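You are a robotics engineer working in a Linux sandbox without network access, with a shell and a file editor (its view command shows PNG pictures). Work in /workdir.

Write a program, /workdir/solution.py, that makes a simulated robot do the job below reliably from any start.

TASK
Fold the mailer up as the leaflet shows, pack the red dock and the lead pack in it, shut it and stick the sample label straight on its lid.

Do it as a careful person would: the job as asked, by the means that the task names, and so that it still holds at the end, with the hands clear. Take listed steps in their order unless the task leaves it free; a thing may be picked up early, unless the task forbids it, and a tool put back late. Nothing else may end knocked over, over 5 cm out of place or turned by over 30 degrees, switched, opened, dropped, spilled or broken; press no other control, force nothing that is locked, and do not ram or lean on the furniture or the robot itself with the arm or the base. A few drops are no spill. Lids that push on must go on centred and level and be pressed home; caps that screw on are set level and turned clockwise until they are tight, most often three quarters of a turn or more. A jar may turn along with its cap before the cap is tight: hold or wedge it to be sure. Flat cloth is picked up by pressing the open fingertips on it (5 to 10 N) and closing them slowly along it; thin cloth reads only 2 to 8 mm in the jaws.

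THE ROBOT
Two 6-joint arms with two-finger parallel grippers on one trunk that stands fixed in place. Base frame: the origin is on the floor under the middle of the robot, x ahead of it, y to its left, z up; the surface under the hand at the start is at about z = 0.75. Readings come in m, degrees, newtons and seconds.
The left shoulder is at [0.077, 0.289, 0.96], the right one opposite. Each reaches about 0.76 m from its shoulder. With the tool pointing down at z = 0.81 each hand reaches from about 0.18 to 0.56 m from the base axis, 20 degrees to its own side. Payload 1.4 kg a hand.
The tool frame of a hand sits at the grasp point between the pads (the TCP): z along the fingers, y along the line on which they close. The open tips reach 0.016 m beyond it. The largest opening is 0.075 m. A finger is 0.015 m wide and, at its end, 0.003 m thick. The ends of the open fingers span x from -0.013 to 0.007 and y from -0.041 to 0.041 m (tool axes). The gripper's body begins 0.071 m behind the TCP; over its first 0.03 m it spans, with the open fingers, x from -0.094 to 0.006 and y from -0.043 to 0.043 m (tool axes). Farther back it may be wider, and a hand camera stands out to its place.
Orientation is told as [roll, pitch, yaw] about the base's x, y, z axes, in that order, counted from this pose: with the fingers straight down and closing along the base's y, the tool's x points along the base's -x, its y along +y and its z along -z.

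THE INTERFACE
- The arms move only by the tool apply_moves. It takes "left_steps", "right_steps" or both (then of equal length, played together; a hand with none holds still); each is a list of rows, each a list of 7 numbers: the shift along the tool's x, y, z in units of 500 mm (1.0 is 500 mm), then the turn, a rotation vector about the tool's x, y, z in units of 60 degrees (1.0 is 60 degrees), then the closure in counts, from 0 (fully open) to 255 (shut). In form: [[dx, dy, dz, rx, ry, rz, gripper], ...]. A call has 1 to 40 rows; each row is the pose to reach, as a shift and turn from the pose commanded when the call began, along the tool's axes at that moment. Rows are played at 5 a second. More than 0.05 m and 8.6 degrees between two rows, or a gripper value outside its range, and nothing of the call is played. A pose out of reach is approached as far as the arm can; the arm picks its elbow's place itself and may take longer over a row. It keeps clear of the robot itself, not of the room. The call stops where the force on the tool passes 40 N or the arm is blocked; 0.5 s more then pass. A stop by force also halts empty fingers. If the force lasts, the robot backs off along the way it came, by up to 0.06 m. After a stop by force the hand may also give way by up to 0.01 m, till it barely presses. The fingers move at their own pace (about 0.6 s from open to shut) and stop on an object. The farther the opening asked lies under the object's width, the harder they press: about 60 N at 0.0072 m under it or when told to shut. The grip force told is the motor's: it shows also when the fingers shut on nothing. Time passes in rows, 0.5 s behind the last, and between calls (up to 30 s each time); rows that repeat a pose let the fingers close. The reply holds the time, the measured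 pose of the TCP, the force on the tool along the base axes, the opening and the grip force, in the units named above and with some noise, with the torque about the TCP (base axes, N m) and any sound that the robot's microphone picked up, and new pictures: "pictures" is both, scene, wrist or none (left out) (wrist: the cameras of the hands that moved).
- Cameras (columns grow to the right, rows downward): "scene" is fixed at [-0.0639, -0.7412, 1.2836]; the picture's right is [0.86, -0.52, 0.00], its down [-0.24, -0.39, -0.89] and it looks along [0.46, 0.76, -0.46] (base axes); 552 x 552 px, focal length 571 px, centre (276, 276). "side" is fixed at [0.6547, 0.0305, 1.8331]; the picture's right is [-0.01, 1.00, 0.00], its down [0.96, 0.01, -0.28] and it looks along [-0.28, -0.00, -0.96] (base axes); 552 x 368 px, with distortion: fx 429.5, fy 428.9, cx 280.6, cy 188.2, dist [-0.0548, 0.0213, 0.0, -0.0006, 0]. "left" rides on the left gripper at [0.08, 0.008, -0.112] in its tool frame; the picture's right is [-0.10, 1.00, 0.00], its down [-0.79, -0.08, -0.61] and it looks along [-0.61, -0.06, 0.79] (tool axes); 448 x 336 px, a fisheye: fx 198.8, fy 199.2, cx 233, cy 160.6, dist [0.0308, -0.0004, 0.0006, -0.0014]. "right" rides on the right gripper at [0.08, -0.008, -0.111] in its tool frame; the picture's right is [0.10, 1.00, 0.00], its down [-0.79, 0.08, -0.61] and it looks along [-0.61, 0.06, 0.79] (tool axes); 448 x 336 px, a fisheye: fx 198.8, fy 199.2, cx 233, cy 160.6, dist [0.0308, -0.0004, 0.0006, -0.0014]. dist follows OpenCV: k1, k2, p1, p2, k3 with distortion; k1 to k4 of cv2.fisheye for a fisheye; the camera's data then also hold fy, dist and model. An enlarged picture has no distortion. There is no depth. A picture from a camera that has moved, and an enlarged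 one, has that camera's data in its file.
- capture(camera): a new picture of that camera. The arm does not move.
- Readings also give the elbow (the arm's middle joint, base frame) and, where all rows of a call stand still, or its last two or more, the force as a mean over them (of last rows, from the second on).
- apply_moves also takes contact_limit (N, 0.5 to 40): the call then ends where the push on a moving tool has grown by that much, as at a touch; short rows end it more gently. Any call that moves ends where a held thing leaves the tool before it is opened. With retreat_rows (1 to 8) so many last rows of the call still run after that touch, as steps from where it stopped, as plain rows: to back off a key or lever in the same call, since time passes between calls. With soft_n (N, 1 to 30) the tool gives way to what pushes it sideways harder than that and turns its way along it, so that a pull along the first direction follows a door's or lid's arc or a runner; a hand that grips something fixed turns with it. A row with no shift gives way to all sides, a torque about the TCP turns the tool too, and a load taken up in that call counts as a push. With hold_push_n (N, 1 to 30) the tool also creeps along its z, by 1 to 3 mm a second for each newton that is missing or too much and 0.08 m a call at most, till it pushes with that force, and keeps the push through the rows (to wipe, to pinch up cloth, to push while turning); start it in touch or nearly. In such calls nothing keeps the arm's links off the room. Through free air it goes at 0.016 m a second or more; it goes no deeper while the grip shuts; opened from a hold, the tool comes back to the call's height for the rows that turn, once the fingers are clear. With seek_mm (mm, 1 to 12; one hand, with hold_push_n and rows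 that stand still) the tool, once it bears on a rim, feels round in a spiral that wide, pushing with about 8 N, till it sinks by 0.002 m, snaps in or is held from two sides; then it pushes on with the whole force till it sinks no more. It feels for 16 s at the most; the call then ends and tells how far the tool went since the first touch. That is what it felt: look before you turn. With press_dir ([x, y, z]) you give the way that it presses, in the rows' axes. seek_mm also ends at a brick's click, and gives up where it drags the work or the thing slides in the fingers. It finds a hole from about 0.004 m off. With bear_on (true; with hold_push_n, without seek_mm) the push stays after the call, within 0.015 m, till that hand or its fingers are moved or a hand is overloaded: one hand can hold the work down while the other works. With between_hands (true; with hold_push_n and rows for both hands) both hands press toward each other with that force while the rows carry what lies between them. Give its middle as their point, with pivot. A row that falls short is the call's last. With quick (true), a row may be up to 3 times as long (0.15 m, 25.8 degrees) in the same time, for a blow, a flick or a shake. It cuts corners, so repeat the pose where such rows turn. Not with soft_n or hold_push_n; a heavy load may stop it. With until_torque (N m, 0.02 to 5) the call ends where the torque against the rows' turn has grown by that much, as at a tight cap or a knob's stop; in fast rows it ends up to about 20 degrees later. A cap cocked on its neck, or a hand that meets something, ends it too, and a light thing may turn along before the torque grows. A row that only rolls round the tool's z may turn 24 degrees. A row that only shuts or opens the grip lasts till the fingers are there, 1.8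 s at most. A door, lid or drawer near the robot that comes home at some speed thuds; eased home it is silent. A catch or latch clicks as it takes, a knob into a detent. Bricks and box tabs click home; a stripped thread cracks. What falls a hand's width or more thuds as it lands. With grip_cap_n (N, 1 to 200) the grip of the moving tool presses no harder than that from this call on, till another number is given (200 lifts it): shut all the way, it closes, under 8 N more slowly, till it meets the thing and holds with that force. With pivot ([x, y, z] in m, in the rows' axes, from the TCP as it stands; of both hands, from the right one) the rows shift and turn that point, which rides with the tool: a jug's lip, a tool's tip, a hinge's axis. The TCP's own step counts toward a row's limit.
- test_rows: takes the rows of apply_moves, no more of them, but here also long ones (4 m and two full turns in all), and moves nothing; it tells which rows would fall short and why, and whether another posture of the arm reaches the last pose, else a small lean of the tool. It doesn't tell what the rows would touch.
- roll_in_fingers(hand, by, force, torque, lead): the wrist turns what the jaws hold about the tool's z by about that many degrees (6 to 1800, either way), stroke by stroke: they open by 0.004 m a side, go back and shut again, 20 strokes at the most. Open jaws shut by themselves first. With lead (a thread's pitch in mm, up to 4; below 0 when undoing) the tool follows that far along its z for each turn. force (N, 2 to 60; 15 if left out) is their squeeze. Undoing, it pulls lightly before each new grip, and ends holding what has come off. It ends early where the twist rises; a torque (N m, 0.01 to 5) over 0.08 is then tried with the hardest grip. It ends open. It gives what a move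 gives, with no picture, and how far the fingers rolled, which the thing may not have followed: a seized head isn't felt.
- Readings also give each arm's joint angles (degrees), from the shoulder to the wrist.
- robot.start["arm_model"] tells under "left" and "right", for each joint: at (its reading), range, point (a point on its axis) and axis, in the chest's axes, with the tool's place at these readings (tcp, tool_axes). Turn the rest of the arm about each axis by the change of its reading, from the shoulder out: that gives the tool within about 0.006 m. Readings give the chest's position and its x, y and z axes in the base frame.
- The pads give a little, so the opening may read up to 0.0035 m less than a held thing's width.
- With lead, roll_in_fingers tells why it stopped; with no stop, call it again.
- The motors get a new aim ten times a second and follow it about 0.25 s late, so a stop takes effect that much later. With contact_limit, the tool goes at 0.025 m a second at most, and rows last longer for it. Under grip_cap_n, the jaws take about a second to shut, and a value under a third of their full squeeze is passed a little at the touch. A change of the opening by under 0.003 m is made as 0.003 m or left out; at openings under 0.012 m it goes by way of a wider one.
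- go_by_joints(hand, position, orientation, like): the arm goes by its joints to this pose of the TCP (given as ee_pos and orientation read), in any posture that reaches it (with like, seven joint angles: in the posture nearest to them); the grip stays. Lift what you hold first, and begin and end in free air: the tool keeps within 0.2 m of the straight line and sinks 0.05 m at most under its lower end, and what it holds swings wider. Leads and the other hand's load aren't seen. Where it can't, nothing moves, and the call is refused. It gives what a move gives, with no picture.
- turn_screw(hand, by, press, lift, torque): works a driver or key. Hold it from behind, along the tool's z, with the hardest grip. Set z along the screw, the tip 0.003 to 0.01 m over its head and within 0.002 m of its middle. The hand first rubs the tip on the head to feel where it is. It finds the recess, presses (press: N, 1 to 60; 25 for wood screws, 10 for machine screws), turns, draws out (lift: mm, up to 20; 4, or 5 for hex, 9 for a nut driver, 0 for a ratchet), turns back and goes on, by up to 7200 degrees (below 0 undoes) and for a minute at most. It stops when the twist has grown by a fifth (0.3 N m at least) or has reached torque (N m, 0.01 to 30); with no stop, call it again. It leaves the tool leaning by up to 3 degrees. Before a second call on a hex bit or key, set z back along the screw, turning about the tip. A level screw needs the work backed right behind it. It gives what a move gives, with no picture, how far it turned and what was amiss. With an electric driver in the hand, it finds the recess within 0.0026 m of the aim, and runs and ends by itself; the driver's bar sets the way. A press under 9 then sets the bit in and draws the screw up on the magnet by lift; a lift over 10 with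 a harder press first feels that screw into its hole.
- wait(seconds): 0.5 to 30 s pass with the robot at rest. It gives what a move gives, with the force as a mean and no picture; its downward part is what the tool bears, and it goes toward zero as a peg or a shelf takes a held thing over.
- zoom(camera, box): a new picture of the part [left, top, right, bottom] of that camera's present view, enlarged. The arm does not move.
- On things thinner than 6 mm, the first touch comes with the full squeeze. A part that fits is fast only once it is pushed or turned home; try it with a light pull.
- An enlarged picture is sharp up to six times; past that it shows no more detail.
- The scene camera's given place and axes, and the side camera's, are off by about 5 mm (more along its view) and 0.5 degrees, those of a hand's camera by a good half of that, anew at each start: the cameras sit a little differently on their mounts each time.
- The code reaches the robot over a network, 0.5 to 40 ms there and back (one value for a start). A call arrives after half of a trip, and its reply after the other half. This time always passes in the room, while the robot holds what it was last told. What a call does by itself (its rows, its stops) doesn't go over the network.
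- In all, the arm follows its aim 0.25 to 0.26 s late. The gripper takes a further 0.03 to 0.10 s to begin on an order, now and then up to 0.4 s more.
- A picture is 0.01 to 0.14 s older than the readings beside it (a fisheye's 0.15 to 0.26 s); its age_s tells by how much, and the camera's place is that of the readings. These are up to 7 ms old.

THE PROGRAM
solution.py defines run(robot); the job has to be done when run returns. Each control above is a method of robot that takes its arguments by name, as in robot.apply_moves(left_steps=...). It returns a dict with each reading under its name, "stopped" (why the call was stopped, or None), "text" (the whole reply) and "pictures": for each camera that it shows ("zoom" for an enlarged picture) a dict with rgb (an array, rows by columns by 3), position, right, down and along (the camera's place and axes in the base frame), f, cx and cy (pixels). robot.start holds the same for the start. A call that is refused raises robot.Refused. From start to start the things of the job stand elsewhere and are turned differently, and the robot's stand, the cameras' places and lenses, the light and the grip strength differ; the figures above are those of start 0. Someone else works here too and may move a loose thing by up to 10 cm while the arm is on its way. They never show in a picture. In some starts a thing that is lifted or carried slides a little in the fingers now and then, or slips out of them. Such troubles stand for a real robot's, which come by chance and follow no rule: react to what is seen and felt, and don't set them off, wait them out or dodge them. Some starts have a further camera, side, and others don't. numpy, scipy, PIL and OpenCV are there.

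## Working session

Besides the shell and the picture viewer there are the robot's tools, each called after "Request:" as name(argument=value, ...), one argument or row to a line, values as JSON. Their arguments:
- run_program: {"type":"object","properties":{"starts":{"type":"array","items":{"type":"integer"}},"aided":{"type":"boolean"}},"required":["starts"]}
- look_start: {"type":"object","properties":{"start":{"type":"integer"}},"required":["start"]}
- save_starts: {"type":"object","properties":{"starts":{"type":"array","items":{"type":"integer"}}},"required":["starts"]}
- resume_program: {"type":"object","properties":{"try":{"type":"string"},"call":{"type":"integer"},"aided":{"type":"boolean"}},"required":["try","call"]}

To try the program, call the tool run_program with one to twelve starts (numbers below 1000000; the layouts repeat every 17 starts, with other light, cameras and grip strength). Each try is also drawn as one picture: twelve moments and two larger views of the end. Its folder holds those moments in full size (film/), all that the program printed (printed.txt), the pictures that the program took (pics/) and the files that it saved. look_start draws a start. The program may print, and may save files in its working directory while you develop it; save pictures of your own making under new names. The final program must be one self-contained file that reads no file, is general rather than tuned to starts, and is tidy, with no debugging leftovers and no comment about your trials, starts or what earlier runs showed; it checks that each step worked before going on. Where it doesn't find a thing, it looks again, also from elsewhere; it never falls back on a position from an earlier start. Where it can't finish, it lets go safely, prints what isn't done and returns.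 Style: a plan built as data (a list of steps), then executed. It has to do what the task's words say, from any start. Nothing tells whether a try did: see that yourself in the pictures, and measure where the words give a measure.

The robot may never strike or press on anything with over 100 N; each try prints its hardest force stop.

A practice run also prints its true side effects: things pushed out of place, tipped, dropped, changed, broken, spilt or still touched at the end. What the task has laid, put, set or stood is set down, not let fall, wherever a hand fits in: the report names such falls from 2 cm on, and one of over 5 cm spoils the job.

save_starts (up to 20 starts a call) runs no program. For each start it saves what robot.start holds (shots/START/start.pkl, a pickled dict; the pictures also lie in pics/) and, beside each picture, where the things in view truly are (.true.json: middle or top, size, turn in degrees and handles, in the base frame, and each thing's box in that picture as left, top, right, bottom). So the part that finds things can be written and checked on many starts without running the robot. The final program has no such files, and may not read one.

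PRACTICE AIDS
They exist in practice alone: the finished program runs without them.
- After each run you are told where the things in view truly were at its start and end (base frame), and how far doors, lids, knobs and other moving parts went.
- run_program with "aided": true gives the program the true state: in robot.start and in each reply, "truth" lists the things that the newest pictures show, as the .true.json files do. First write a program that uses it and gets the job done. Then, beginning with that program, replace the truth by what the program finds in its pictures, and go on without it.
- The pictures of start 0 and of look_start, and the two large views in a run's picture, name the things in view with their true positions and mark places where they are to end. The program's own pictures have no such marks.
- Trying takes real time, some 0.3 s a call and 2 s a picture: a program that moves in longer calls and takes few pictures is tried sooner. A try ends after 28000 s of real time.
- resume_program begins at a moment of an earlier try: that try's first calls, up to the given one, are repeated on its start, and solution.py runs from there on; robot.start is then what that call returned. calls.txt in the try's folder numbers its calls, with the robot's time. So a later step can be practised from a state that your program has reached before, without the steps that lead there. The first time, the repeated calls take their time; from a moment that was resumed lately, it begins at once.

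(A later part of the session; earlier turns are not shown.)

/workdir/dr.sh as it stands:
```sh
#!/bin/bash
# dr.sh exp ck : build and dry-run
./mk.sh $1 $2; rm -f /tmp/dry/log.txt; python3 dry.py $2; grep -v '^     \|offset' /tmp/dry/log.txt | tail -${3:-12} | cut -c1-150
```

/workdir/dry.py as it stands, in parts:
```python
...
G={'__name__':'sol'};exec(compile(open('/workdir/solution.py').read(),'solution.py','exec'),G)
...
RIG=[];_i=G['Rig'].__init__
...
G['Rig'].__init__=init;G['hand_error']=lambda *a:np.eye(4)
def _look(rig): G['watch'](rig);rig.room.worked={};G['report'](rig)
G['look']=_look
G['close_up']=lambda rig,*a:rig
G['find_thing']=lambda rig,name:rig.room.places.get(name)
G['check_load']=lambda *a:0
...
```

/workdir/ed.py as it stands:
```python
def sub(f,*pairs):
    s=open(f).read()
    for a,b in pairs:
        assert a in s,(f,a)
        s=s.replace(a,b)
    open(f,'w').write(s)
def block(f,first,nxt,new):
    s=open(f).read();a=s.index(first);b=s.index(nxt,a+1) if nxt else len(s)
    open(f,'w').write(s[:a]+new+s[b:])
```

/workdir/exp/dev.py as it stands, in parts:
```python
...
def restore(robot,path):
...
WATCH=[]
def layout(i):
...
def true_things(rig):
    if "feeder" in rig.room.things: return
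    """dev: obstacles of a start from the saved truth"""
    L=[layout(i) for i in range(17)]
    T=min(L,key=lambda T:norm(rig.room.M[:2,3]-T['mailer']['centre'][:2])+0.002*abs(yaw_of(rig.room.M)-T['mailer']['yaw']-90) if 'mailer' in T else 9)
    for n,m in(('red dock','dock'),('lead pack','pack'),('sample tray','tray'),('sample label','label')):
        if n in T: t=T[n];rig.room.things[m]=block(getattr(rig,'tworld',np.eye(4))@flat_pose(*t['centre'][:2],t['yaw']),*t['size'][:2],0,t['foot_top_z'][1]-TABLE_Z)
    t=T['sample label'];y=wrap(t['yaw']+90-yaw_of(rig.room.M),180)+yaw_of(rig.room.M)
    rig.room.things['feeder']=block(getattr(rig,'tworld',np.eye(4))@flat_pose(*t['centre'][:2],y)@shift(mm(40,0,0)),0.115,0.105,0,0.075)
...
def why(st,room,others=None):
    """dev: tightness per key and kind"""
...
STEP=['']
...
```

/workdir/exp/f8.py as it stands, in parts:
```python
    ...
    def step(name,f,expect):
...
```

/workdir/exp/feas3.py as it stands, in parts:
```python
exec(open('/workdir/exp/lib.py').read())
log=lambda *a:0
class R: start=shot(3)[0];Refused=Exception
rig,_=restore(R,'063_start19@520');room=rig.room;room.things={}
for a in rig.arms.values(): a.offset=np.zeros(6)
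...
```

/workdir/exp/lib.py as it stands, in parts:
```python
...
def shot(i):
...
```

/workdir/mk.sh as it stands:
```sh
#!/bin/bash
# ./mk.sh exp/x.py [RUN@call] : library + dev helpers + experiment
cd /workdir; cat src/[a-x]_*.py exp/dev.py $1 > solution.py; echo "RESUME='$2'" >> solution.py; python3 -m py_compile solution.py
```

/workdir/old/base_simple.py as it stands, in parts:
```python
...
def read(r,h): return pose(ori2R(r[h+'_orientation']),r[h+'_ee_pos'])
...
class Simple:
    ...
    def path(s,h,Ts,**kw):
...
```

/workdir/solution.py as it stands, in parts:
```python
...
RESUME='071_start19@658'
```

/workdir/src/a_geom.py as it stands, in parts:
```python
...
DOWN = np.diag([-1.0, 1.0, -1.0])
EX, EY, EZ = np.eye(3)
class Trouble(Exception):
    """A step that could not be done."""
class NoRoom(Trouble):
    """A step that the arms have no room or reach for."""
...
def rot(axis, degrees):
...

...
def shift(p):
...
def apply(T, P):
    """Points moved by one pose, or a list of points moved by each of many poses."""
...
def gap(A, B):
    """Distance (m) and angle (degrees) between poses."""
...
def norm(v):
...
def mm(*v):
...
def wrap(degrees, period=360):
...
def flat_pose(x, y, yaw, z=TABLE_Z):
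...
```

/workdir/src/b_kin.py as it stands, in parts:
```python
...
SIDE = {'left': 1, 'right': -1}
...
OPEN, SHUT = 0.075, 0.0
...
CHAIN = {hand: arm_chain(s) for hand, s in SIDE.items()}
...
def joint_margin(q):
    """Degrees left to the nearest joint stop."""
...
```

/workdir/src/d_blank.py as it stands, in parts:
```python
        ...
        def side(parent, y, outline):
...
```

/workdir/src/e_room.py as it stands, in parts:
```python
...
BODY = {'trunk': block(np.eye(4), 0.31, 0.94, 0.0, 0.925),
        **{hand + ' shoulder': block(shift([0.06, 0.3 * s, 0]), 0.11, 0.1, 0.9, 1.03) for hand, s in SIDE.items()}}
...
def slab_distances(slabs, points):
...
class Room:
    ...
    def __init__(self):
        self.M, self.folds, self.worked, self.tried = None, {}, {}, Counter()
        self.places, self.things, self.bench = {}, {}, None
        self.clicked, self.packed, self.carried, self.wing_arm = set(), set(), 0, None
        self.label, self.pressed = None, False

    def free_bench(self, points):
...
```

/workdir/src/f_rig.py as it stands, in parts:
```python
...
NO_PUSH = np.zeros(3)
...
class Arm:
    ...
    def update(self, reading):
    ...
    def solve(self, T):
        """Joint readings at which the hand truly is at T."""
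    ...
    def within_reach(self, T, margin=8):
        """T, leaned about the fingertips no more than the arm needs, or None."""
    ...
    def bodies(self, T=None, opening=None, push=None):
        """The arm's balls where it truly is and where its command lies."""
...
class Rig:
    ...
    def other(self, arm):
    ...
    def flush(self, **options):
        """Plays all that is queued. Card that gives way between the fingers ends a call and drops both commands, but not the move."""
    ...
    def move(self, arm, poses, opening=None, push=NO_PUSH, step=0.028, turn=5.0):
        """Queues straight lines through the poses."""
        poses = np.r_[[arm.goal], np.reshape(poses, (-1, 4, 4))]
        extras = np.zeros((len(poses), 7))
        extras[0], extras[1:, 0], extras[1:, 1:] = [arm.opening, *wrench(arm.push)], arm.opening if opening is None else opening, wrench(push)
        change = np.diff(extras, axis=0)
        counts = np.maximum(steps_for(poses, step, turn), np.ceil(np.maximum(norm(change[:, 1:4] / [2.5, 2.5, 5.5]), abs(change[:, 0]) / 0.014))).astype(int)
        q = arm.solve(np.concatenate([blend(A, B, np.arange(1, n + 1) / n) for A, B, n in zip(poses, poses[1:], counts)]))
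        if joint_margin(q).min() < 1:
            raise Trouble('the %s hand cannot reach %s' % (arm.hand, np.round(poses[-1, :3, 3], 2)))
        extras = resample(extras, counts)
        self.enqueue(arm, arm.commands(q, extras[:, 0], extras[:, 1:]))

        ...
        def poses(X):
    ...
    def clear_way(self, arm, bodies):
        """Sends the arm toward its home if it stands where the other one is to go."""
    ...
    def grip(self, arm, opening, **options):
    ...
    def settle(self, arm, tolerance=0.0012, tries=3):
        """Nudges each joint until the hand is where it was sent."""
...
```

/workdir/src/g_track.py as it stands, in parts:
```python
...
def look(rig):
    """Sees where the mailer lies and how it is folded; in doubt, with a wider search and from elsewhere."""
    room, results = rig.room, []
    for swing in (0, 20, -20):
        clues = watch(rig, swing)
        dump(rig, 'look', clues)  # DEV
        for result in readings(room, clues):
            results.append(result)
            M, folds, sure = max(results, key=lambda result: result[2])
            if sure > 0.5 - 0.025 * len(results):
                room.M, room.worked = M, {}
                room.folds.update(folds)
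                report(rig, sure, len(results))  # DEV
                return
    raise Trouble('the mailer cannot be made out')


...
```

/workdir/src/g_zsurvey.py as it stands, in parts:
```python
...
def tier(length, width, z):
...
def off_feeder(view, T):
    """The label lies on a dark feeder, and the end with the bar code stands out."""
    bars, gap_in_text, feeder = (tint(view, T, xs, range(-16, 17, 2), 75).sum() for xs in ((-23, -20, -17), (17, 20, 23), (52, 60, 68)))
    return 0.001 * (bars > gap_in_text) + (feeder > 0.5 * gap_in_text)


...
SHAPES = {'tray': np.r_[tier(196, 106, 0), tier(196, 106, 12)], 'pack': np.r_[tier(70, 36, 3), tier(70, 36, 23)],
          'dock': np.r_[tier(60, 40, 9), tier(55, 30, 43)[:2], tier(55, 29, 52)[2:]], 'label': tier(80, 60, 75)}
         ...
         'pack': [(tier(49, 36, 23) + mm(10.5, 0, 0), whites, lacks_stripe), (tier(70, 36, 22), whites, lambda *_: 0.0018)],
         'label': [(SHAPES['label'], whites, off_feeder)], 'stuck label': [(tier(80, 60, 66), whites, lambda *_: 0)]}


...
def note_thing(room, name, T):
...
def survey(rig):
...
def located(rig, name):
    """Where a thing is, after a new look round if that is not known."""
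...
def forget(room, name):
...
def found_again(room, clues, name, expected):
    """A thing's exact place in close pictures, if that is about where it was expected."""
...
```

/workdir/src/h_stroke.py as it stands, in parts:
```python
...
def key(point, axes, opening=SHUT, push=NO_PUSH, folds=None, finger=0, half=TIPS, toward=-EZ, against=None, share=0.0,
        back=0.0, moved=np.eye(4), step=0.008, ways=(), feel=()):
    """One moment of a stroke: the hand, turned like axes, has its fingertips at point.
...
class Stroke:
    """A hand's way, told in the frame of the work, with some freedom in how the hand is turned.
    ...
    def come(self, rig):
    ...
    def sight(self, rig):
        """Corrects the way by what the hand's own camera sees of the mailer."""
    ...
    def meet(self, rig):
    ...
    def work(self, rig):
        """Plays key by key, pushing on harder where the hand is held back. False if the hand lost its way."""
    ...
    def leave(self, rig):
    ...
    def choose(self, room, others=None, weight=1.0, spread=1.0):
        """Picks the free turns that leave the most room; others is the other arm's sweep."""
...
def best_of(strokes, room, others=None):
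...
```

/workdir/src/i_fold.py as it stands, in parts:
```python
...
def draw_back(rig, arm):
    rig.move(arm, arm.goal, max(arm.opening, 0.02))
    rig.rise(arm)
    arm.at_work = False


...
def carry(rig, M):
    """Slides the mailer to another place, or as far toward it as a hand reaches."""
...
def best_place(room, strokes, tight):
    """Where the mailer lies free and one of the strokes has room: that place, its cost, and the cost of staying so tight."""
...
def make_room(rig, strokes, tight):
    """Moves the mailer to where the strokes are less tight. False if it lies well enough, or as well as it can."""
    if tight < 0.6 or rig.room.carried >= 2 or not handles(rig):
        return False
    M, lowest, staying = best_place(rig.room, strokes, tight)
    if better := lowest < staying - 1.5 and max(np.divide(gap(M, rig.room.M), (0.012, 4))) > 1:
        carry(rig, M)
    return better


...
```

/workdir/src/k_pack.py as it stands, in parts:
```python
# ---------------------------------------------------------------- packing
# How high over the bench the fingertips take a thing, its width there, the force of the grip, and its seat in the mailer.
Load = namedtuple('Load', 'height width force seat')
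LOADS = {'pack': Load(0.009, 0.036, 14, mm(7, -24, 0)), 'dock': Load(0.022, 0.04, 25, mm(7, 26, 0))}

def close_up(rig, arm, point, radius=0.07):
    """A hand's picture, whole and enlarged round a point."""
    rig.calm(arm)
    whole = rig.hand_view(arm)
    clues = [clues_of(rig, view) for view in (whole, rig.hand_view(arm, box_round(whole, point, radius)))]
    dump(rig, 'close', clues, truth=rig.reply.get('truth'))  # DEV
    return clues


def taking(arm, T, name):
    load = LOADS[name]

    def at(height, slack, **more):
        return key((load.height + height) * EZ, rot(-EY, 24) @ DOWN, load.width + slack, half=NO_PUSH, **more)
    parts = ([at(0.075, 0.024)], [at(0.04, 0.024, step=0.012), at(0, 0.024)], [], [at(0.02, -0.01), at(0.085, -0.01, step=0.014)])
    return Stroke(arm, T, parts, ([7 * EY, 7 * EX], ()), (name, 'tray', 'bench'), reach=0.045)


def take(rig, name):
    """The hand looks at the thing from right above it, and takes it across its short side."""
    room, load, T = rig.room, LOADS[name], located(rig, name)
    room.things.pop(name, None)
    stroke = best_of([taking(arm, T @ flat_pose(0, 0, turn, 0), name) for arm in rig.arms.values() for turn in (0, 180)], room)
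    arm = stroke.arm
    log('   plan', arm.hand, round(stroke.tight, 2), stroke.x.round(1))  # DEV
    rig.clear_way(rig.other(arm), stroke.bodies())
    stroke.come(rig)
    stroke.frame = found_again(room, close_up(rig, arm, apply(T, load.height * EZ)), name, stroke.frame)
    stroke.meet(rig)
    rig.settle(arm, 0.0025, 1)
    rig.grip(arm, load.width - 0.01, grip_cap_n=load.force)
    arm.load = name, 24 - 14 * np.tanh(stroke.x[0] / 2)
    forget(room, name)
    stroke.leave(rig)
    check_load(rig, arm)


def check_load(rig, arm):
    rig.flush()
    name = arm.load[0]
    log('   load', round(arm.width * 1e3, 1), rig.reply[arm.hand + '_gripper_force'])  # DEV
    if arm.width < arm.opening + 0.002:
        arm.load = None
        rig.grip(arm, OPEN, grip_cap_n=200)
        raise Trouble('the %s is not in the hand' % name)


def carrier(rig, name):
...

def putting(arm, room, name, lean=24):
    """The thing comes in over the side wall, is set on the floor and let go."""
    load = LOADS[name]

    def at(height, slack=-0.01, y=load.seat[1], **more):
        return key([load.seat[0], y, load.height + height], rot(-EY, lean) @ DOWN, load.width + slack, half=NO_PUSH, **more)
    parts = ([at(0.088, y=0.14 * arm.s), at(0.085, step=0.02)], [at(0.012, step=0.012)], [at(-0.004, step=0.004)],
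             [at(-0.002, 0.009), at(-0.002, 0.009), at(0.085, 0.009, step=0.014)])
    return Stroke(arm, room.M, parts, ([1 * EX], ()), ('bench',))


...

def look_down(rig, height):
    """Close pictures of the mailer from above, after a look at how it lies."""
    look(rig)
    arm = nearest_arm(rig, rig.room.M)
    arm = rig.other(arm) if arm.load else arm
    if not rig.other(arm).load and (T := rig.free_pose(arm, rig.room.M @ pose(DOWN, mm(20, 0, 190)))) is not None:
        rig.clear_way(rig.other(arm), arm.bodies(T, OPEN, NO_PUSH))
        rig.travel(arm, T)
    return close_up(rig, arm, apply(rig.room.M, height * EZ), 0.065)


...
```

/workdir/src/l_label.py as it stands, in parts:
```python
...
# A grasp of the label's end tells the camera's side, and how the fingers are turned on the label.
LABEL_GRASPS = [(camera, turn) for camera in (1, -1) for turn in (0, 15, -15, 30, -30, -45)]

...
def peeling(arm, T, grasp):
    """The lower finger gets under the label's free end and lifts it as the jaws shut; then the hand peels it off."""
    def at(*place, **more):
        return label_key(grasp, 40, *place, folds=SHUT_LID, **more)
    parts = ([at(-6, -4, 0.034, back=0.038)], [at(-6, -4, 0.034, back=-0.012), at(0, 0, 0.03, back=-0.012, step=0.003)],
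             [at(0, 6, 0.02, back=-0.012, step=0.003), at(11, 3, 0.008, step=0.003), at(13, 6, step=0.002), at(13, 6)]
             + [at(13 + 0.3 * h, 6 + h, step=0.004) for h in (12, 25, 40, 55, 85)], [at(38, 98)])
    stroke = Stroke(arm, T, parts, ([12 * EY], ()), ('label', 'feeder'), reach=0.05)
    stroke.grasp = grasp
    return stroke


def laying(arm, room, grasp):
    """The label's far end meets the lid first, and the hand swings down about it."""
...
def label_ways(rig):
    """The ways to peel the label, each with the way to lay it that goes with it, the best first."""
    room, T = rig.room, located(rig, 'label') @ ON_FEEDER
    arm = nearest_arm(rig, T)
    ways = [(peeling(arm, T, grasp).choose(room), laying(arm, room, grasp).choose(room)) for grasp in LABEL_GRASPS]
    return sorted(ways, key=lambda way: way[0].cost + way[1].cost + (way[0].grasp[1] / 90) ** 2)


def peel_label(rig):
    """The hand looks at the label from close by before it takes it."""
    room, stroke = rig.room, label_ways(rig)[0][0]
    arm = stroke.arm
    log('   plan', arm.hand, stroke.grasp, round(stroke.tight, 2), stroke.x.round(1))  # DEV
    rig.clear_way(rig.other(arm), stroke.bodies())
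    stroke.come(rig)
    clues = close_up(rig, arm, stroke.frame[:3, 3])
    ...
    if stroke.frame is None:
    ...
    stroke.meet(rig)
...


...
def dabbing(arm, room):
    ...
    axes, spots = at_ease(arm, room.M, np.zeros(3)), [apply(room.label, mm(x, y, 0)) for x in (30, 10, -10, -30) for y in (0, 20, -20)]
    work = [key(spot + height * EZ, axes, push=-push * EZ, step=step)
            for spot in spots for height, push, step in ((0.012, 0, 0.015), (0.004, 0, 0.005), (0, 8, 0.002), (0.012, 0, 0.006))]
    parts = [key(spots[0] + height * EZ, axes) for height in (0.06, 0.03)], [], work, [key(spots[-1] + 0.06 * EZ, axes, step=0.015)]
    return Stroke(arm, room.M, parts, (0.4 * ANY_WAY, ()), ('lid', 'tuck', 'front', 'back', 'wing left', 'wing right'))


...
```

```bash
cd /workdir && python3 - <<'EOF'
from ed import *
sub('src/k_pack.py',("rot(-EY, 24) @ DOWN, load.width + slack, half=NO_PUSH, **more)\n    parts = ([at(0.075","rot(-EY, 27) @ DOWN, load.width + slack, half=NO_PUSH, **more)\n    parts = ([at(0.075"),("[7 * EY, 7 * EX]","[3 * EY, 7 * EX]"),("24 - 14 * np.tanh","27 - 6 * np.tanh"),("lean=24","lean=27"))
EOF
cat > exp/feas4.py <<'EOF'
exec(open('/workdir/exp/lib.py').read())
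log=lambda *a:0
class R: start=shot(3)[0];Refused=Exception
rig,_=restore(R,'063_start19@520');room=rig.room;room.things={}
for a in rig.arms.values(): a.offset=np.zeros(6)
L,Rr=rig.left,rig.right
room.M=flat_pose(.39,.02,-15)
print([[round(putting(Rr,room,n,l).choose(room).tight,1) for l in (18,21,24,27,33)] for n in LOADS])
for i in range(17):
    T=layout(i);room.things={};my=T['mailer']['yaw']+90;t=T['sample label'];y=wrap(t['yaw']+90-my,180)+my
    note_thing(room,'label',flat_pose(*t['centre'][:2],y))
    w=label_ways(rig)
    out=[]
    for n,m in(('lead pack','pack'),('red dock','dock')):
        t=T[n];note_thing(room,m,flat_pose(*t['centre'][:2],t['yaw']+90))
    for m in LOADS:
        room.things.pop(m)
        s=best_of([taking(a,room.places[m]@flat_pose(0,0,u,0),m) for a in (L,Rr) for u in(0,180)],room);out.append('%s %s %.1f %s'%(m,s.arm.hand[0],s.tight,s.x.round(1)))
    print(i,[(p.grasp,round(float(p.tight),1),int(40+24*np.tanh(p.x[0]/2)),round(float(l.tight),1)) for p,l in w[:2]],*out)
EOF
python3 exp/feas4.py
```

```text
[[np.float64(1.2), np.float64(1.2), np.float64(1.0), np.float64(0.7), np.float64(0.2)], [np.float64(1.5), np.float64(1.4), np.float64(1.0), np.float64(0.6), np.float64(0.2)]]
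0 [((1, 0), 0.0, 40, 0.0), ((1, 15), 0.0, 40, 0.0)] pack r 0.0 [0. 0.] dock r 3.2 [2.7 3.6]
1 [((1, 30), 0.6, 17, 0.0), ((-1, 0), 0.0, 40, 1.0)] pack r 0.0 [0. 0.] dock r 0.0 [0. 0.]
2 [((1, 0), 0.0, 40, 0.0), ((1, 15), 0.0, 40, 0.0)] pack r 0.0 [0. 0.] dock r 0.0 [0. 0.]
3 [((-1, -15), 0.0, 40, 0.2), ((-1, -30), 0.0, 40, 0.1)] pack r 0.0 [0. 0.] dock r 0.0 [0. 0.]
4 [((-1, -30), 0.0, 54, 0.1), ((-1, -15), 0.2, 61, 0.2)] pack r 0.0 [0. 0.] dock r 0.0 [0. 0.]
5 [((1, 30), 0.1, 56, 0.0), ((1, 15), 0.4, 61, 0.0)] pack r 1.6 [-2.2  1.7] dock r 0.0 [0. 0.]
6 [((-1, -15), 0.0, 44, 0.2), ((-1, -30), 0.5, 46, 0.1)] pack r 0.0 [0. 0.] dock l 0.0 [0. 0.]
7 [((1, 0), 0.0, 40, 0.0), ((1, 15), 0.0, 40, 0.0)] pack r 0.0 [0.2 0.1] dock r 0.0 [0. 0.]
8 [((1, 0), 0.0, 43, 0.0), ((1, 15), 0.0, 41, 0.0)] pack r 1.6 [ 2.5 -3.8] dock r 0.0 [0. 0.]
9 [((1, 0), 0.0, 40, 0.0), ((1, 15), 0.0, 40, 0.0)] pack r 0.0 [0. 0.] dock r 0.0 [0. 0.]
10 [((-1, -30), 0.3, 58, 0.1), ((-1, -15), 0.6, 61, 0.2)] pack r 0.1 [-0.5 -1.1] dock r 0.0 [0. 0.]
11 [((1, 0), 0.0, 40, 0.0), ((1, 15), 0.0, 40, 0.0)] pack r 0.0 [0. 0.] dock r 1.2 [2.5 1.8]
12 [((1, 15), 0.0, 43, 0.0), ((-1, -15), 0.0, 40, 0.2)] pack r 0.0 [0. 0.] dock r 0.0 [0. 0.]
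13 [((1, 15), 0.0, 55, 0.0), ((1, 30), 0.0, 46, 0.0)] pack r 0.0 [0. 0.] dock r 0.0 [0. 0.]
14 [((-1, -15), 0.0, 40, 0.2), ((-1, -30), 0.0, 39, 0.1)] pack r 0.0 [0. 0.] dock r 0.0 [0. 0.]
15 [((1, 15), 0.1, 54, 0.0), ((-1, -15), 0.0, 40, 0.2)] pack r 0.0 [0. 0.] dock r 0.0 [0. 0.]
16 [((-1, -30), 0.1, 52, 0.1), ((-1, -15), 0.1, 59, 0.2)] pack l 0.0 [0. 0.] dock l 0.0 [-1.6  1.6]
```

```bash
cd /workdir && cat > exp/feas5.py <<'EOF'
exec(open('/workdir/exp/lib.py').read())
log=print
class R: start=shot(3)[0];Refused=Exception
rig,_=restore(R,'063_start19@520');room=rig.room;room.things={}
for a in rig.arms.values(): a.offset=np.zeros(6)
L,Rr=rig.left,rig.right
room.M=flat_pose(.39,.02,-15)
for i in range(17):
    T=layout(i);room.things={};out=[]
    for n,m in(('lead pack','pack'),('red dock','dock')):
        t=T[n];note_thing(room,m,flat_pose(*t['centre'][:2],t['yaw']+90));out.append('%s %s'%(t['centre'][:2],wrap(t['yaw']+90,180)))
    keep=dict(room.things)
    for m in LOADS:
        room.things=dict(keep);room.things.pop(m)
        s=best_of([taking(a,room.places[m]@flat_pose(0,0,u,0),m) for a in (L,Rr) for u in(0,180)],room);out.append('%s %s %.1f %s'%(m,s.arm.hand[0],s.tight,s.x.round(1)))
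        if s.tight>.8 and len(sys.argv)>1: why(s,room)
    print(i,*out)
EOF
python3 exp/feas5.py 1
```

```text
why right [2.1 3.4]
  key 0 room 0.0  strain 3.2 [  17.    6.  128.   71.   88. -144.] other 0.0
  key 1 room 0.0  strain 3.2 [  17.   11.  132.   62.   88. -144.] other 0.0
  key 2 room 0.0  strain 3.2 [  17.   18.  136.   52.   88. -144.] other 0.0
  key 3 room 0.0  strain 3.2 [  17.   14.  134.   57.   88. -144.] other 0.0
  key 4 room 0.0  strain 3.2 [  17.    5.  127.   74.   88. -144.] other 0.0
0 [0.332, -0.296] -22.0 [0.244, -0.265] -16.0 pack r 0.0 [0. 0.] dock r 3.2 [2.1 3.4]
1 [0.342, -0.313] -9.0 [0.435, -0.323] -3.0 pack r 0.0 [0. 0.] dock r 0.0 [0. 0.]
2 [0.319, -0.4] -62.0 [0.367, -0.479] -56.0 pack r 0.0 [0. 0.] dock r 0.0 [0. 0.]
3 [0.457, -0.323] 68.0 [0.487, -0.235] 74.0 pack r 0.0 [0. 0.] dock r 0.0 [0. 0.]
4 [0.385, -0.233] -90.0 [0.389, -0.326] -84.0 pack r 0.0 [0. 0.] dock r 0.0 [0. 0.]
why right [-2.   1.7]
  key 0 room 1.0 ball6@[141. -61. 111.] strain 0.7 [ 18.  70.  25.  78.  58. -60.] other 0.0
  key 1 room 1.5 ball12@[143. -54. 116.] strain 0.0  other 0.0
  key 2 room 1.6 ball16@[145. -53. 115.] strain 0.0  other 0.0
  key 3 room 0.5 ball53@[ 162. -100.  126.] strain 0.0  other 0.0
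  key 4 room 0.0  strain 1.5 [ 18.  74.  16.  83.  58. -60.] other 0.0
5 [0.539, -0.077] 82.0 [0.532, -0.17] 88.0 pack r 1.6 [-2.   1.7] dock r 0.0 [0. 0.]
6 [0.404, -0.278] -69.0 [0.366, -0.193] -63.0 pack r 0.0 [0. 0.] dock l 0.0 [0. 0.]
7 [0.455, -0.18] -64.0 [0.5, -0.262] -58.0 pack r 0.0 [0.1 0. ] dock r 0.0 [0. 0.]
why right [ 2.  -2.1]
  key 0 room 1.7 ball40@[-127. -395.  175.] strain 0.0  other 0.0
  key 1 room 1.7 ball40@[-127. -395.  140.] strain 0.0  other 0.0
  key 2 room 1.7 ball40@[-127. -395.  100.] strain 0.0  other 0.0
  key 3 room 1.7 ball40@[-127. -395.  120.] strain 0.0  other 0.0
  key 4 room 1.5 ball40@[-127. -395.  185.] strain 0.0  other 0.0
8 [0.271, -0.404] -28.0 [0.355, -0.444] -22.0 pack r 1.7 [ 2.  -2.1] dock r 0.0 [0. 0.]
9 [0.344, -0.325] 47.0 [0.404, -0.253] 53.0 pack r 0.0 [0. 0.] dock r 0.0 [0. 0.]
10 [0.445, -0.137] -68.0 [0.484, -0.221] -62.0 pack r 0.1 [-0.4 -1.2] dock r 0.0 [0. 0.]
why right [2.7 2.2]
  key 0 room 0.8 ball40@[ -93. -491.  190.] strain 0.0  other 0.0
  key 1 room 1.2 ball40@[ -93. -491.  155.] strain 0.0  other 0.0
  key 2 room 1.2 ball40@[ -93. -491.  115.] strain 0.0  other 0.0
  key 3 room 1.2 ball40@[ -93. -491.  135.] strain 0.0  other 0.0
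11 [0.38, -0.35] 12.0 [0.29, -0.374] 18.0 pack r 0.0 [0. 0.] dock r 1.2 [2.7 2.2]
12 [0.474, -0.165] -14.0 [0.565, -0.183] -8.0 pack r 0.0 [0. 0.] dock r 0.0 [0. 0.]
13 [0.449, -0.267] 15.0 [0.361, -0.295] 21.0 pack r 0.0 [0. 0.] dock r 0.0 [0. 0.]
14 [0.488, -0.33] 61.0 [0.529, -0.246] 67.0 pack r 0.0 [0. 0.] dock r 0.0 [0. 0.]
15 [0.477, -0.291] 16.0 [0.565, -0.26] 22.0 pack r 0.0 [0. 0.] dock r 0.0 [0. 0.]
16 [0.591, 0.249] -46.0 [0.66, 0.186] -40.0 pack l 0.0 [0. 0.] dock l 0.1 [-1.6  1.6]
```

```bash
cd /workdir && python3 - <<'EOF'
from ed import *
f='src/k_pack.py'
block(f,'# How high over','def close_up','''# Where the fingertips take a thing, its width there, the force of the grip, and its seat in the mailer.
Load = namedtuple('Load', 'spot width force seat')
LOADS = {'pack': Load(mm(-16, 0, 10), 0.036, 14, mm(5, -24, 0)), 'dock': Load(mm(-11, 0, 25), 0.04, 25, mm(5, 26, 0))}


''')
block(f,'def taking(','def check_load','''def taking(arm, T, name, lean):
    load = LOADS[name]

    def at(height, slack, **more):
        return key(load.spot + height * EZ, rot(-EY, lean) @ DOWN, load.width + slack, half=NO_PUSH, **more)
    parts = ([at(0.075, 0.024)], [at(0.04, 0.024, step=0.012), at(0, 0.024)], [], [at(0.02, -0.01), at(0.085, -0.01, step=0.014)])
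    return Stroke(arm, T, parts, ([6 * EX], ()), (name, 'tray', 'bench'), reach=0.045)


def packing_ways(rig, name):
    """The ways to take a thing, each with the way to put it in and the hand's lean in both, the best first."""
    room, T, ways = copy.copy(rig.room), located(rig, name), []
    room.things = {other: slab for other, slab in room.things.items() if other != name}
    for arm in rig.arms.values():
        for lean in (26, 18, 10, 2):
            ways.append((best_of([taking(arm, T @ flat_pose(0, 0, turn, 0), name, lean) for turn in (0, 180)], room),
                         putting(arm, room, name, lean).choose(room), lean))
    return sorted(ways, key=lambda way: way[0].cost + way[1].cost)


def take(rig, name):
    """The hand looks at the thing from right above it, and takes it across its short side."""
    room, load, (stroke, _, lean) = rig.room, LOADS[name], packing_ways(rig, name)[0]
    arm = stroke.arm
    log('   plan', arm.hand, lean, round(stroke.tight, 2), stroke.x.round(1))  # DEV
    rig.clear_way(rig.other(arm), stroke.bodies())
    stroke.come(rig)
    stroke.frame = found_again(room, close_up(rig, arm, apply(stroke.frame, load.spot * EZ)), name, stroke.frame)
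    stroke.meet(rig)
    rig.settle(arm, 0.0025, 1)
    rig.grip(arm, load.width - 0.01, grip_cap_n=load.force)
    arm.load = name, lean
    forget(room, name)
    stroke.leave(rig)
    check_load(rig, arm)


''')
sub(f,("name, lean=27)","name, lean)"),("key([load.seat[0], y, load.height + height],","key(load.spot + [load.seat[0], y, height],"))
f='src/l_label.py'
sub(f,("""    stroke = Stroke(arm, T, parts, ([12 * EY], ()), ('label', 'feeder'), reach=0.05)
    stroke.grasp = grasp
    return stroke
""","""    return Stroke(arm, T, parts, ([12 * EY], ()), ('label', 'feeder'), reach=0.05)
"""),("laying(arm, room, grasp).choose(room)) for","laying(arm, room, grasp).choose(room), grasp) for"),("way[0].grasp[1]","way[2][1]"),
("each with the way to lay it that goes with it,","each with the way to lay it and the grasp in both,"),
("room, stroke = rig.room, label_ways(rig)[0][0]","room, (stroke, _, grasp) = rig.room, label_ways(rig)[0]"),("stroke.grasp","grasp"),(", 30, -30, -45)",", 30, -30)"))
EOF
cat > exp/feas5.py <<'EOF'
exec(open('/workdir/exp/lib.py').read())
log=print
class R: start=shot(3)[0];Refused=Exception
rig,_=restore(R,'063_start19@520');room=rig.room;room.things={}
for a in rig.arms.values(): a.offset=np.zeros(6)
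room.M=flat_pose(.39,.02,-15)
for i in range(17):
    T=layout(i);room.things={};out=[]
    for n,m in(('lead pack','pack'),('red dock','dock')):
        t=T[n];note_thing(room,m,flat_pose(*t['centre'][:2],t['yaw']+90))
    for m in LOADS:
        s,p,lean=packing_ways(rig,m)[0];out.append('%s %s %d %.1f %.1f %s'%(m,s.arm.hand[0],lean,s.tight,p.tight,s.x.round(1)))
    print(i,*out)
EOF
time python3 exp/feas5.py
```

```text
0 pack r 26 0.0 0.6 [0.] dock r 2 2.4 1.4 [-3.2]
1 pack r 26 0.0 0.6 [0.] dock r 26 0.0 0.0 [0.]
2 pack r 26 0.0 0.6 [0.] dock r 26 0.0 0.0 [0.]
3 pack r 26 0.0 0.6 [0.] dock r 26 0.0 0.0 [0.]
4 pack r 26 0.0 0.6 [0.] dock r 26 0.0 0.0 [0.]
5 pack r 26 1.7 0.6 [1.8] dock r 26 0.0 0.0 [0.]
6 pack r 26 0.0 0.6 [0.] dock r 26 0.0 0.0 [0.]
7 pack r 26 0.1 0.6 [0.5] dock r 26 0.0 0.0 [0.]
8 pack r 2 0.2 1.3 [-1.8] dock r 26 0.0 0.0 [0.]
9 pack r 26 0.0 0.6 [0.] dock r 26 0.0 0.0 [0.]
10 pack r 26 0.0 0.6 [-0.2] dock r 26 0.0 0.0 [0.4]
11 pack r 26 0.0 0.6 [0.] dock r 2 0.0 1.4 [0.]
12 pack r 26 0.0 0.6 [0.] dock r 26 0.0 0.0 [0.]
13 pack r 26 0.0 0.6 [0.] dock r 26 0.0 0.0 [0.]
14 pack r 26 0.0 0.6 [0.] dock r 26 0.0 0.0 [0.]
15 pack r 26 0.0 0.6 [0.] dock r 26 0.0 0.0 [0.]
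16 pack l 26 0.0 0.6 [0.] dock l 26 0.9 0.0 [4.1]
real	1m12.182s
user	1m5.730s
sys	0m0.179s
```

```bash
cd /workdir && cat > /tmp/t.py <<'EOF'
exec(open('/workdir/exp/lib.py').read())
log=print
class R: start=shot(3)[0];Refused=Exception
rig,_=restore(R,'063_start19@520');room=rig.room;room.things={}
for a in rig.arms.values(): a.offset=np.zeros(6)
room.M=flat_pose(.39,.02,-15)
for n,l in (('pack',26),('pack',18),('dock',18),('dock',10),('dock',2)):
    print(n,l);why(putting(rig.right,room,n,l).choose(room),room)
T=flat_pose(.244,-.265,-16)
for a in rig.arms.values():
  for u in (0,180):
    print(a.hand,u,[(l,round(float(taking(a,T@flat_pose(0,0,u,0),'dock',l).choose(room).tight),1)) for l in (-30,-20,-10,0,10,20,30)])
why(taking(rig.right,T,'dock',0).choose(room),room)
EOF
python3 /tmp/t.py
```

```text
pack 26
why right [0.]
  key 3 room 0.6 ball29@[-35. -47.  68.] strain 0.0  other 0.0
  key 4 room 0.6 ball29@[-35. -57.  70.] strain 0.0  other 0.0
  key 5 room 0.6 ball29@[-35. -57.  70.] strain 0.0  other 0.0
pack 18
why right [-1.6]
  key 4 room 0.7 ball34@[ 41. -55. 113.] strain 0.0  other 0.0
  key 5 room 0.7 ball34@[ 41. -55. 113.] strain 0.0  other 0.0
dock 18
why right [1.7]
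  key 3 room 0.5 ball15@[ 46.  49. 126.] strain 0.0  other 0.0
  key 4 room 1.0 ball15@[ 46.  59. 128.] strain 0.0  other 0.0
  key 5 room 1.0 ball15@[ 46.  59. 128.] strain 0.0  other 0.0
dock 10
why right [2.4]
  key 2 room 0.8 ball15@[ 60.  49. 134.] strain 0.0  other 0.0
  key 3 room 1.1 ball51@[ 51.  52. 135.] strain 0.0  other 0.0
  key 4 room 1.5 ball15@[ 60.  59. 120.] strain 0.0  other 0.0
  key 5 room 1.5 ball15@[ 60.  59. 120.] strain 0.0  other 0.0
dock 2
why right [2.2]
  key 2 room 1.3 ball51@[ 66.  52. 142.] strain 0.0  other 0.0
  key 3 room 1.3 ball51@[ 66.  52. 126.] strain 0.0  other 0.0
  key 4 room 1.4 ball15@[ 73.  59. 110.] strain 0.0  other 0.0
  key 5 room 1.4 ball15@[ 73.  59. 110.] strain 0.0  other 0.0
left 0 [(-30, 22.2), (-20, 6.3), (-10, 5.1), (0, 4.0), (10, 3.8), (20, 4.8), (30, 5.9)]
left 180 [(-30, 4.3), (-20, 3.3), (-10, 2.3), (0, 2.4), (10, 3.4), (20, 4.6), (30, 5.9)]
right 0 [(-30, 0.0), (-20, 0.0), (-10, 0.5), (0, 2.1), (10, 3.6), (20, 4.8), (30, 5.9)]
right 180 [(-30, 4.3), (-20, 3.3), (-10, 2.3), (0, 2.6), (10, 3.1), (20, 3.4), (30, 3.7)]
why right [-3.1]
  key 1 room 0.9 ball40@[-162. -286.  198.] strain 0.0  other 0.0
  key 2 room 2.1 ball40@[-162. -286.  158.] strain 0.0  other 0.0
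  key 3 room 2.0 ball40@[-162. -286.  178.] strain 0.0  other 0.0
```

```bash
cd /workdir && python3 - <<'EOF'
from ed import *
f='src/k_pack.py'
sub(f,("mm(-16, 0, 10)","mm(-10, 0, 10)"))
block(f,'def packing_ways','def check_load','''def take(rig, name):
    """The hand looks at the thing from right above it, and takes it across its short side, leaning as it must in the mailer if it can."""
    room, load, T = rig.room, LOADS[name], located(rig, name)
    room.things.pop(name, None)
    for lean in (PACKING_LEAN, 12, -2, -16):
        if (stroke := best_of([taking(arm, T @ flat_pose(0, 0, turn, 0), name, lean) for arm in rig.arms.values() for turn in (0, 180)], room)).tight < 0.8:
            break
    else:
        forget(room, name)
        raise NoRoom('no hand gets at the ' + name)
    arm = stroke.arm
    log('   plan', arm.hand, lean, round(stroke.tight, 2), stroke.x.round(1))  # DEV
    rig.clear_way(rig.other(arm), stroke.bodies())
    stroke.come(rig)
    stroke.frame = found_again(room, close_up(rig, arm, apply(T, load.spot * EZ)), name, stroke.frame)
    stroke.meet(rig)
    rig.settle(arm, 0.0025, 1)
    rig.grip(arm, load.width - 0.01, grip_cap_n=load.force)
    arm.load = name, lean
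    forget(room, name)
    stroke.leave(rig)
    check_load(rig, arm)


''')
sub(f,("\n\n\ndef close_up","\nPACKING_LEAN = 26\n\n\ndef close_up"))
block(f,'def putting(','def look_down','''def putting(arm, T, name, lean):
    """The thing comes in from the side, is set down and let go."""
    load = LOADS[name]

    def at(height, slack=-0.01, aside=0, **more):
        return key(load.spot + [0, aside, height], rot(-EY, lean) @ DOWN, load.width + slack, half=NO_PUSH, **more)
    parts = ([at(0.088, aside=0.12 * arm.s * (lean == PACKING_LEAN)), at(0.085, step=0.02)], [at(0.012, step=0.012)], [at(-0.004, step=0.004)],
             [at(-0.002, 0.009), at(-0.002, 0.009), at(0.085, 0.009, step=0.014)])
    return Stroke(arm, T, parts, ([1 * EX], ()), ('bench',))


def free_spot(room, arm):
    """A free place on the bench that a hand reaches at ease, turned away from its shoulder."""
    yaw, reach = (v.ravel() for v in np.meshgrid(np.arange(-60, 61, 5), np.arange(0.33, 0.46, 0.03)))
    T = flat_pose(*CHAIN[arm.hand][0][0, :2], yaw) @ shift(reach[:, None] * EX)
    slabs = np.array([BODY['trunk'], *room.things.values(), block(room.M @ shift(0.05 * EX), 0.24, 0.2, 0, 0.1)])
    free = np.minimum(room.free_bench(T[:, :3, 3]), slab_distances(slabs, T[:, :3, 3]).min(0))
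    return T[(np.minimum(free, 0.075) - abs(yaw) / 6000).argmax()]


def pack(rig, name):
    """A thing that had to be taken with another lean is first set down where it can be taken anew."""
    if not carrier(rig, name):
        take(rig, name)
    room, arm = rig.room, carrier(rig, name)
    direct = arm.load[1] == PACKING_LEAN
    stroke = putting(arm, room.M @ shift(LOADS[name].seat) if direct else free_spot(room, arm), *arm.load).choose(room)
    log('   plan', arm.hand, round(stroke.tight, 2), stroke.x.round(1))  # DEV
    rig.clear_way(rig.other(arm), stroke.bodies())
    stroke.come(rig)
    check_load(rig, arm)
    if direct:
        stroke.sight(rig)
    stroke.meet(rig)
    stroke.work(rig)
    arm.load = None
    stroke.leave(rig)
    note_thing(room, name, stroke.frame)
    rig.grip(arm, OPEN, grip_cap_n=200)


''')
open('src/l_label.py','a').write('''

def place_mailer(rig):
    """While its front wall is still a handle, the mailer goes where it leaves room round the things and where the label can be laid."""
    room, ways = copy.copy(rig.room), label_ways(rig)
    room.things = {**room.things, **{name: block(T, 0.17, 0.13, 0, 0.2) for name, T in room.places.items() if name != 'tray'}}
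    strokes = [lay for peel, lay, _ in ways if peel.cost < min(way[0].cost for way in ways) + 0.2]
    M, lowest, staying = best_place(room, strokes, min(stroke.tight for stroke in strokes))
    if lowest < staying - 2:
        carry(rig, M)
    else:
        rig.room.placed = True
''')
sub('src/e_room.py',("self.label, self.pressed = None, False","self.placed, self.label, self.pressed = False, None, False"))
sub('src/i_fold.py',("M, lowest, staying = best_place(rig.room, strokes, tight)\n","M, lowest, staying = best_place(rig.room, strokes, tight if tight > 0.9 else min(stroke.tight for stroke in strokes))\n"))
sub('src/f_rig.py',("""        poses = np.r_[[arm.goal], np.reshape(poses, (-1, 4, 4))]
""","""        poses = np.r_[[arm.goal], np.reshape(poses, (-1, 4, 4))]
        for k in np.nonzero(joint_margin(arm.solve(poses)) < 1.5)[0]:
            if k and (leaned := arm.within_reach(poses[k], 2.5)) is not None and gap(leaned, poses[k])[1] < 8:
                poses[k] = leaned
"""),('Queues straight lines through the poses.','Queues straight lines through the poses, leaning a little at the end of its reach.'))
EOF
cat > src/p_plan.py <<'EOF'


# ---------------------------------------------------------------- the plan
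# A step is tried till what its check has seen shows it done. Within a stage, a step that has come undone is done again.
Step = namedtuple('Step', 'stage name act arguments done tries check', defaults=[look])


def bent(*names, by):
    return lambda room: max(room.folds[name] for name in names) > by


def ears_begun(room, end):
    return max(room.folds[end + ' ear ' + side] for side in SIDE) > 25


def front_stands(room):
    return room.folds['front'] > (68 if room.folds['back'] > 20 else 78) or ears_begun(room, 'front')


def back_stands(room):
    return room.folds['back'] > 66 or ears_begun(room, 'back')


def folded_in(end, side):
    return lambda room: room.folds['%s ear %s' % (end, side)] > (76 if room.folds['outer ' + side] < 20 else 60)


def kinked(side):
    return lambda room: room.folds['top ' + side] + room.folds['inner ' + side] > 14


def upright(end):
    return lambda room: room.folds[end] > 83 or room.tried['straighten the %s wall' % end] > 0 or room.clicked


def locked(side):
    return lambda room: side in room.clicked


def packed(name):
    return lambda room: name in room.packed


PLAN = [
    Step('walls', 'raise the front wall', raise_front, (), bent('front', by=35), 14),
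    Step('walls', 'set the front wall upright', overfold_front, (), front_stands, 6),
    Step('walls', 'lift a wing', lift_wing, (), bent('wing left', 'wing right', 'back', by=26), 14),
    Step('walls', 'raise the back wall', raise_back, (), back_stands, 7),
    *[Step('walls', 'fold in the %s %s ear' % (side, end), fold_ear, (end, side), folded_in(end, side), 7) for end in ('back', 'front') for side in SIDE],
    *[step for side in SIDE for step in (
        Step('walls', 'kink the %s flap' % side, kink_side, (side,), kinked(side), 10),
        *[Step('walls', 'straighten the %s wall' % end, right_wall, (end,), upright(end), 3) for end in ('front', 'back')],
        Step('walls', 'roll in the %s wall' % side, roll_side, (side,), locked(side), 4))],
    Step('flaps', 'bend the tuck', bend_tuck, (), bent('tuck', by=62), 4),
    *[step for side in SIDE for step in (
        Step('flaps', 'bend the %s wing' % side, bend_wing, (side,), bent('wing ' + side, by=30), 4),
        Step('flaps', 'crease the %s wing' % side, crease_wing, (side,), bent('wing ' + side, by=84), 4))],
    Step('packing', 'place the mailer', place_mailer, (), lambda room: room.placed or room.carried >= 2, 3),
    *[Step('packing', 'pack the ' + name, pack, (name,), packed(name), 6, look_inside) for name in LOADS],
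    Step('lid', 'stand the lid up', stand_lid, (), bent('lid', by=-8), 3),
    Step('lid', 'shut the lid', shut_lid, (), bent('lid', by=84), 3),
    Step('label', 'stick the label on', stick_label, (), lambda room: room.label is not None, 4, look_at_label),
    Step('label', 'press the label down', press_label, (), lambda room: room.pressed and room.folds['lid'] > 86, 3, look_at_label),
]


def let_go(rig):
    """Draws both hands back from whatever they work on."""
    for arm in sorted(rig.arms.values(), key=lambda arm: norm(arm.push)):
        if arm.at_work:
            with contextlib.suppress(Trouble):
                draw_back(rig, arm)
                rig.flush()


def execute(rig, plan):
    room = rig.room
    for stage in dict.fromkeys(step.stage for step in plan):
        room.carried = 0
        while step := next((step for step in plan if step.stage == stage and not step.done(room)), None):
            if room.tried[step.name] >= step.tries:
                raise Trouble('could not ' + step.name)
            carried = room.carried
            STEP[0] = step.name; log('##', step.name)  # DEV
            try:
                step.act(rig, *step.arguments)
            except Trouble as trouble:
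                log('TROUBLE', trouble)  # DEV
                let_go(rig)
            room.tried[step.name] += room.carried <= carried
            step.check(rig)
EOF
python3 - <<'EOF'
import sys;sys.path.insert(0,'/workdir')
from ed import *
sub('/workdir/src/i_fold.py',("rig.move(arm, arm.goal, max(arm.opening, 0.02))","rig.move(arm, arm.goal, None if arm.load else max(arm.opening, 0.02))"))
sub('/workdir/dry.py',("G['close_up']=lambda rig,*a:rig\nG['find_thing']=lambda rig,name:rig.room.places.get(name)","G['close_up']=lambda rig,*a:[]\nG['fit_label']=lambda c,T,s:T\nG['find_thing']=lambda c,name:RIG[0].room.places.get(name)"))
EOF
cat > exp/k4.py <<'EOF'
def main(robot):
    rig,X=restore(robot,RESUME)
    WATCH[:]=['lid']
    survey(rig)
    execute(rig,[s for s in PLAN if s.stage not in('walls','flaps')])
EOF
./dr.sh exp/k4.py 063_start19@520 60
```

```text
dry ok, t=25 
## place the mailer
   place 2.4 1.0 0.89 [0.379 0.048] -7
   plan left 0.0 [0.]
Traceback (most recent call last):
  File "solution.py", line 2530, in run
    try: main(robot)
  File "solution.py", line 2548, in main
    execute(rig,[s for s in PLAN if s.stage not in('walls','flaps')])
  File "solution.py", line 2415, in execute
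    step.check(rig)
  File "solution.py", line 1179, in look
    raise Trouble('the mailer cannot be made out')
sol.Trouble: the mailer cannot be made out
```

```bash
cd /workdir && python3 - <<'EOF'
from ed import *
sub('dry.py',("G['look']=_look","G['PLAN'][:]=[s._replace(check=_look) if s.check is G['look'] else s for s in G['PLAN']];G['look']=_look;G['survey']=lambda rig:0"))
EOF
./dr.sh exp/k4.py 063_start19@520 60 | cut -c1-120
```

```text
dry ok, t=145 
## place the mailer
   place 2.7 0.1 0.89 [0.383 0.011] -12
   plan left 0.0 [0.]
== @528 t15 q0.00/0 back=90 BEL=90 BER=90 front=89 FEL=90 FER=90 IL=90 IR=90 lid=-60 OL=92 OR=90 TL=90 TR=90 tuck=82 WL=
## place the mailer
   place 2.5 2.3 0.12 [0.392 0.023] -10
== @533 t16 q0.00/0 back=90 BEL=90 BER=90 front=89 FEL=90 FER=90 IL=90 IR=90 lid=-60 OL=92 OR=90 TL=90 TR=90 tuck=82 WL=
## pack the pack
   plan right 26 0.0 [0.]
   close [0. 0.] 0.0
   plan right 0.14 [-0.6]
== @543 t36 q0.00/0 back=90 BEL=90 BER=90 front=89 FEL=90 FER=90 IL=90 IR=90 lid=-60 OL=92 OR=90 TL=90 TR=90 tuck=82 WL=
   inside pack [  5. -24.] -0.0
   inside dock [  83.8 -476.1] -42.0
## pack the dock
   plan right 26 0.0 [0.]
   close [0. 0.] 0.0
   plan right 0.01 [0.]
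== @553 t57 q0.00/0 back=90 BEL=90 BER=90 front=89 FEL=90 FER=90 IL=90 IR=90 lid=-60 OL=92 OR=90 TL=90 TR=90 tuck=82 WL=
   inside dock [ 5. 26.] -0.0
## stand the lid up
   plan right 0 0.13 [ 1.7 -0.4 -0.3  2.1 -0.4  0.8] 0.03 [ 0.7 -0.2  0.3]
== @566 t77 q0.00/0 back=90 BEL=90 BER=90 front=89 FEL=90 FER=90 IL=90 IR=90 lid=21 OL=92 OR=90 TL=90 TR=90 tuck=82 WL=9
## shut the lid
   plan left 0.01 [-0.2 -0. ]
== @584 t101 q0.00/0 back=90 BEL=90 BER=90 front=89 FEL=90 FER=90 IL=90 IR=90 lid=45 OL=92 OR=90 TL=90 TR=90 tuck=88 WL=
## shut the lid
   plan left 0.0 [0. 0.]
== @600 t123 q0.00/0 back=90 BEL=90 BER=90 front=89 FEL=90 FER=90 IL=90 IR=90 lid=45 OL=92 OR=90 TL=90 TR=90 tuck=88 WL=
## shut the lid
   plan left 0.0 [0. 0.]
== @616 t145 q0.00/0 back=90 BEL=90 BER=90 front=89 FEL=90 FER=90 IL=90 IR=90 lid=45 OL=92 OR=90 TL=90 TR=90 tuck=88 WL=
Traceback (most recent call last):
  File "solution.py", line 2530, in run
    try: main(robot)
  File "solution.py", line 2548, in main
    execute(rig,[s for s in PLAN if s.stage not in('walls','flaps')])
  File "solution.py", line 2406, in execute
    raise Trouble('could not ' + step.name)
sol.Trouble: could not shut the lid
```

```bash
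cd /workdir && python3 - <<'EOF'
from ed import *
sub('dry.py',("rig.room.worked={};G['report']","rig.room.worked={};rig.room.folds['lid']+=45*(rig.room.folds['lid']==45);G['report']"))
sub('src/g_track.py',("room.folds.update(folds)\n                report","room.folds.update(folds, **dict.fromkeys(('tuck', 'wing left', 'wing right') if folds['lid'] > 80 else (), 90.0))\n                report"))
EOF
./dr.sh exp/k4.py 063_start19@520 14 | cut -c1-120
```

```text
dry ok, t=158 
   inside dock [ 5. 26.] -0.0
## stand the lid up
   plan right 0 0.13 [ 1.7 -0.4 -0.3  2.1 -0.4  0.8] 0.03 [ 0.7 -0.2  0.3]
== @566 t77 q0.00/0 back=90 BEL=90 BER=90 front=89 FEL=90 FER=90 IL=90 IR=90 lid=21 OL=92 OR=90 TL=90 TR=90 tuck=82 WL=9
## shut the lid
   plan left 0.01 [-0.2 -0. ]
== @584 t101 q0.00/0 back=90 BEL=90 BER=90 front=89 FEL=90 FER=90 IL=90 IR=90 lid=90 OL=92 OR=90 TL=90 TR=90 tuck=88 WL=
## stick the label on
   plan left (-1, -30) 5.45 [3.]
TROUBLE the left hand cannot reach [0.56 0.16 0.86]
== @589 t103 q0.00/0 back=90 BEL=90 BER=90 front=89 FEL=90 FER=90 IL=90 IR=90 lid=90 OL=92 OR=90 TL=90 TR=90 tuck=88 WL=
## press the label down
   plan left 0.0 [0. 0. 0.]
== @643 t158 q0.00/0 back=90 BEL=90 BER=90 front=89 FEL=90 FER=90 IL=90 IR=90 lid=90 OL=92 OR=90 TL=90 TR=90 tuck=88 WL=
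```

```bash
cd /workdir && python3 - <<'EOF'
from ed import *
sub('src/g_zsurvey.py',('and the end with the bar code stands out."""','and the end with the bar code stands out, toward the worker."""'),("(feeder > 0.5 * gap_in_text)","(feeder > 0.5 * gap_in_text or T[:2, 0] @ T[:2, 3] < 0)"),(""",
         'label': [(SHAPES['label'], whites, off_feeder)], 'stuck label': [(tier(80, 60, 66), whites, lambda *_: 0)]}""",""",
         'label': [(SHAPES['label'], whites, off_feeder)]}"""))
sub('src/l_label.py',("for height in (0.06, 0.03)], [], work,","for height in (0.06, 0.03)], dabs, [],"),("    work = [key(spot + height","    dabs = [key(spot + height"),
("""    arm = stroke.arm
    log('   plan', arm.hand, grasp""","""    arm = stroke.arm
    if stroke.tight > 0.9:
        forget(room, 'label')
        raise NoRoom('no hand gets at the label')
    log('   plan', arm.hand, grasp"""))
EOF
./mk.sh exp/k4.py 063_start19@520
```

```text
(no output)
```

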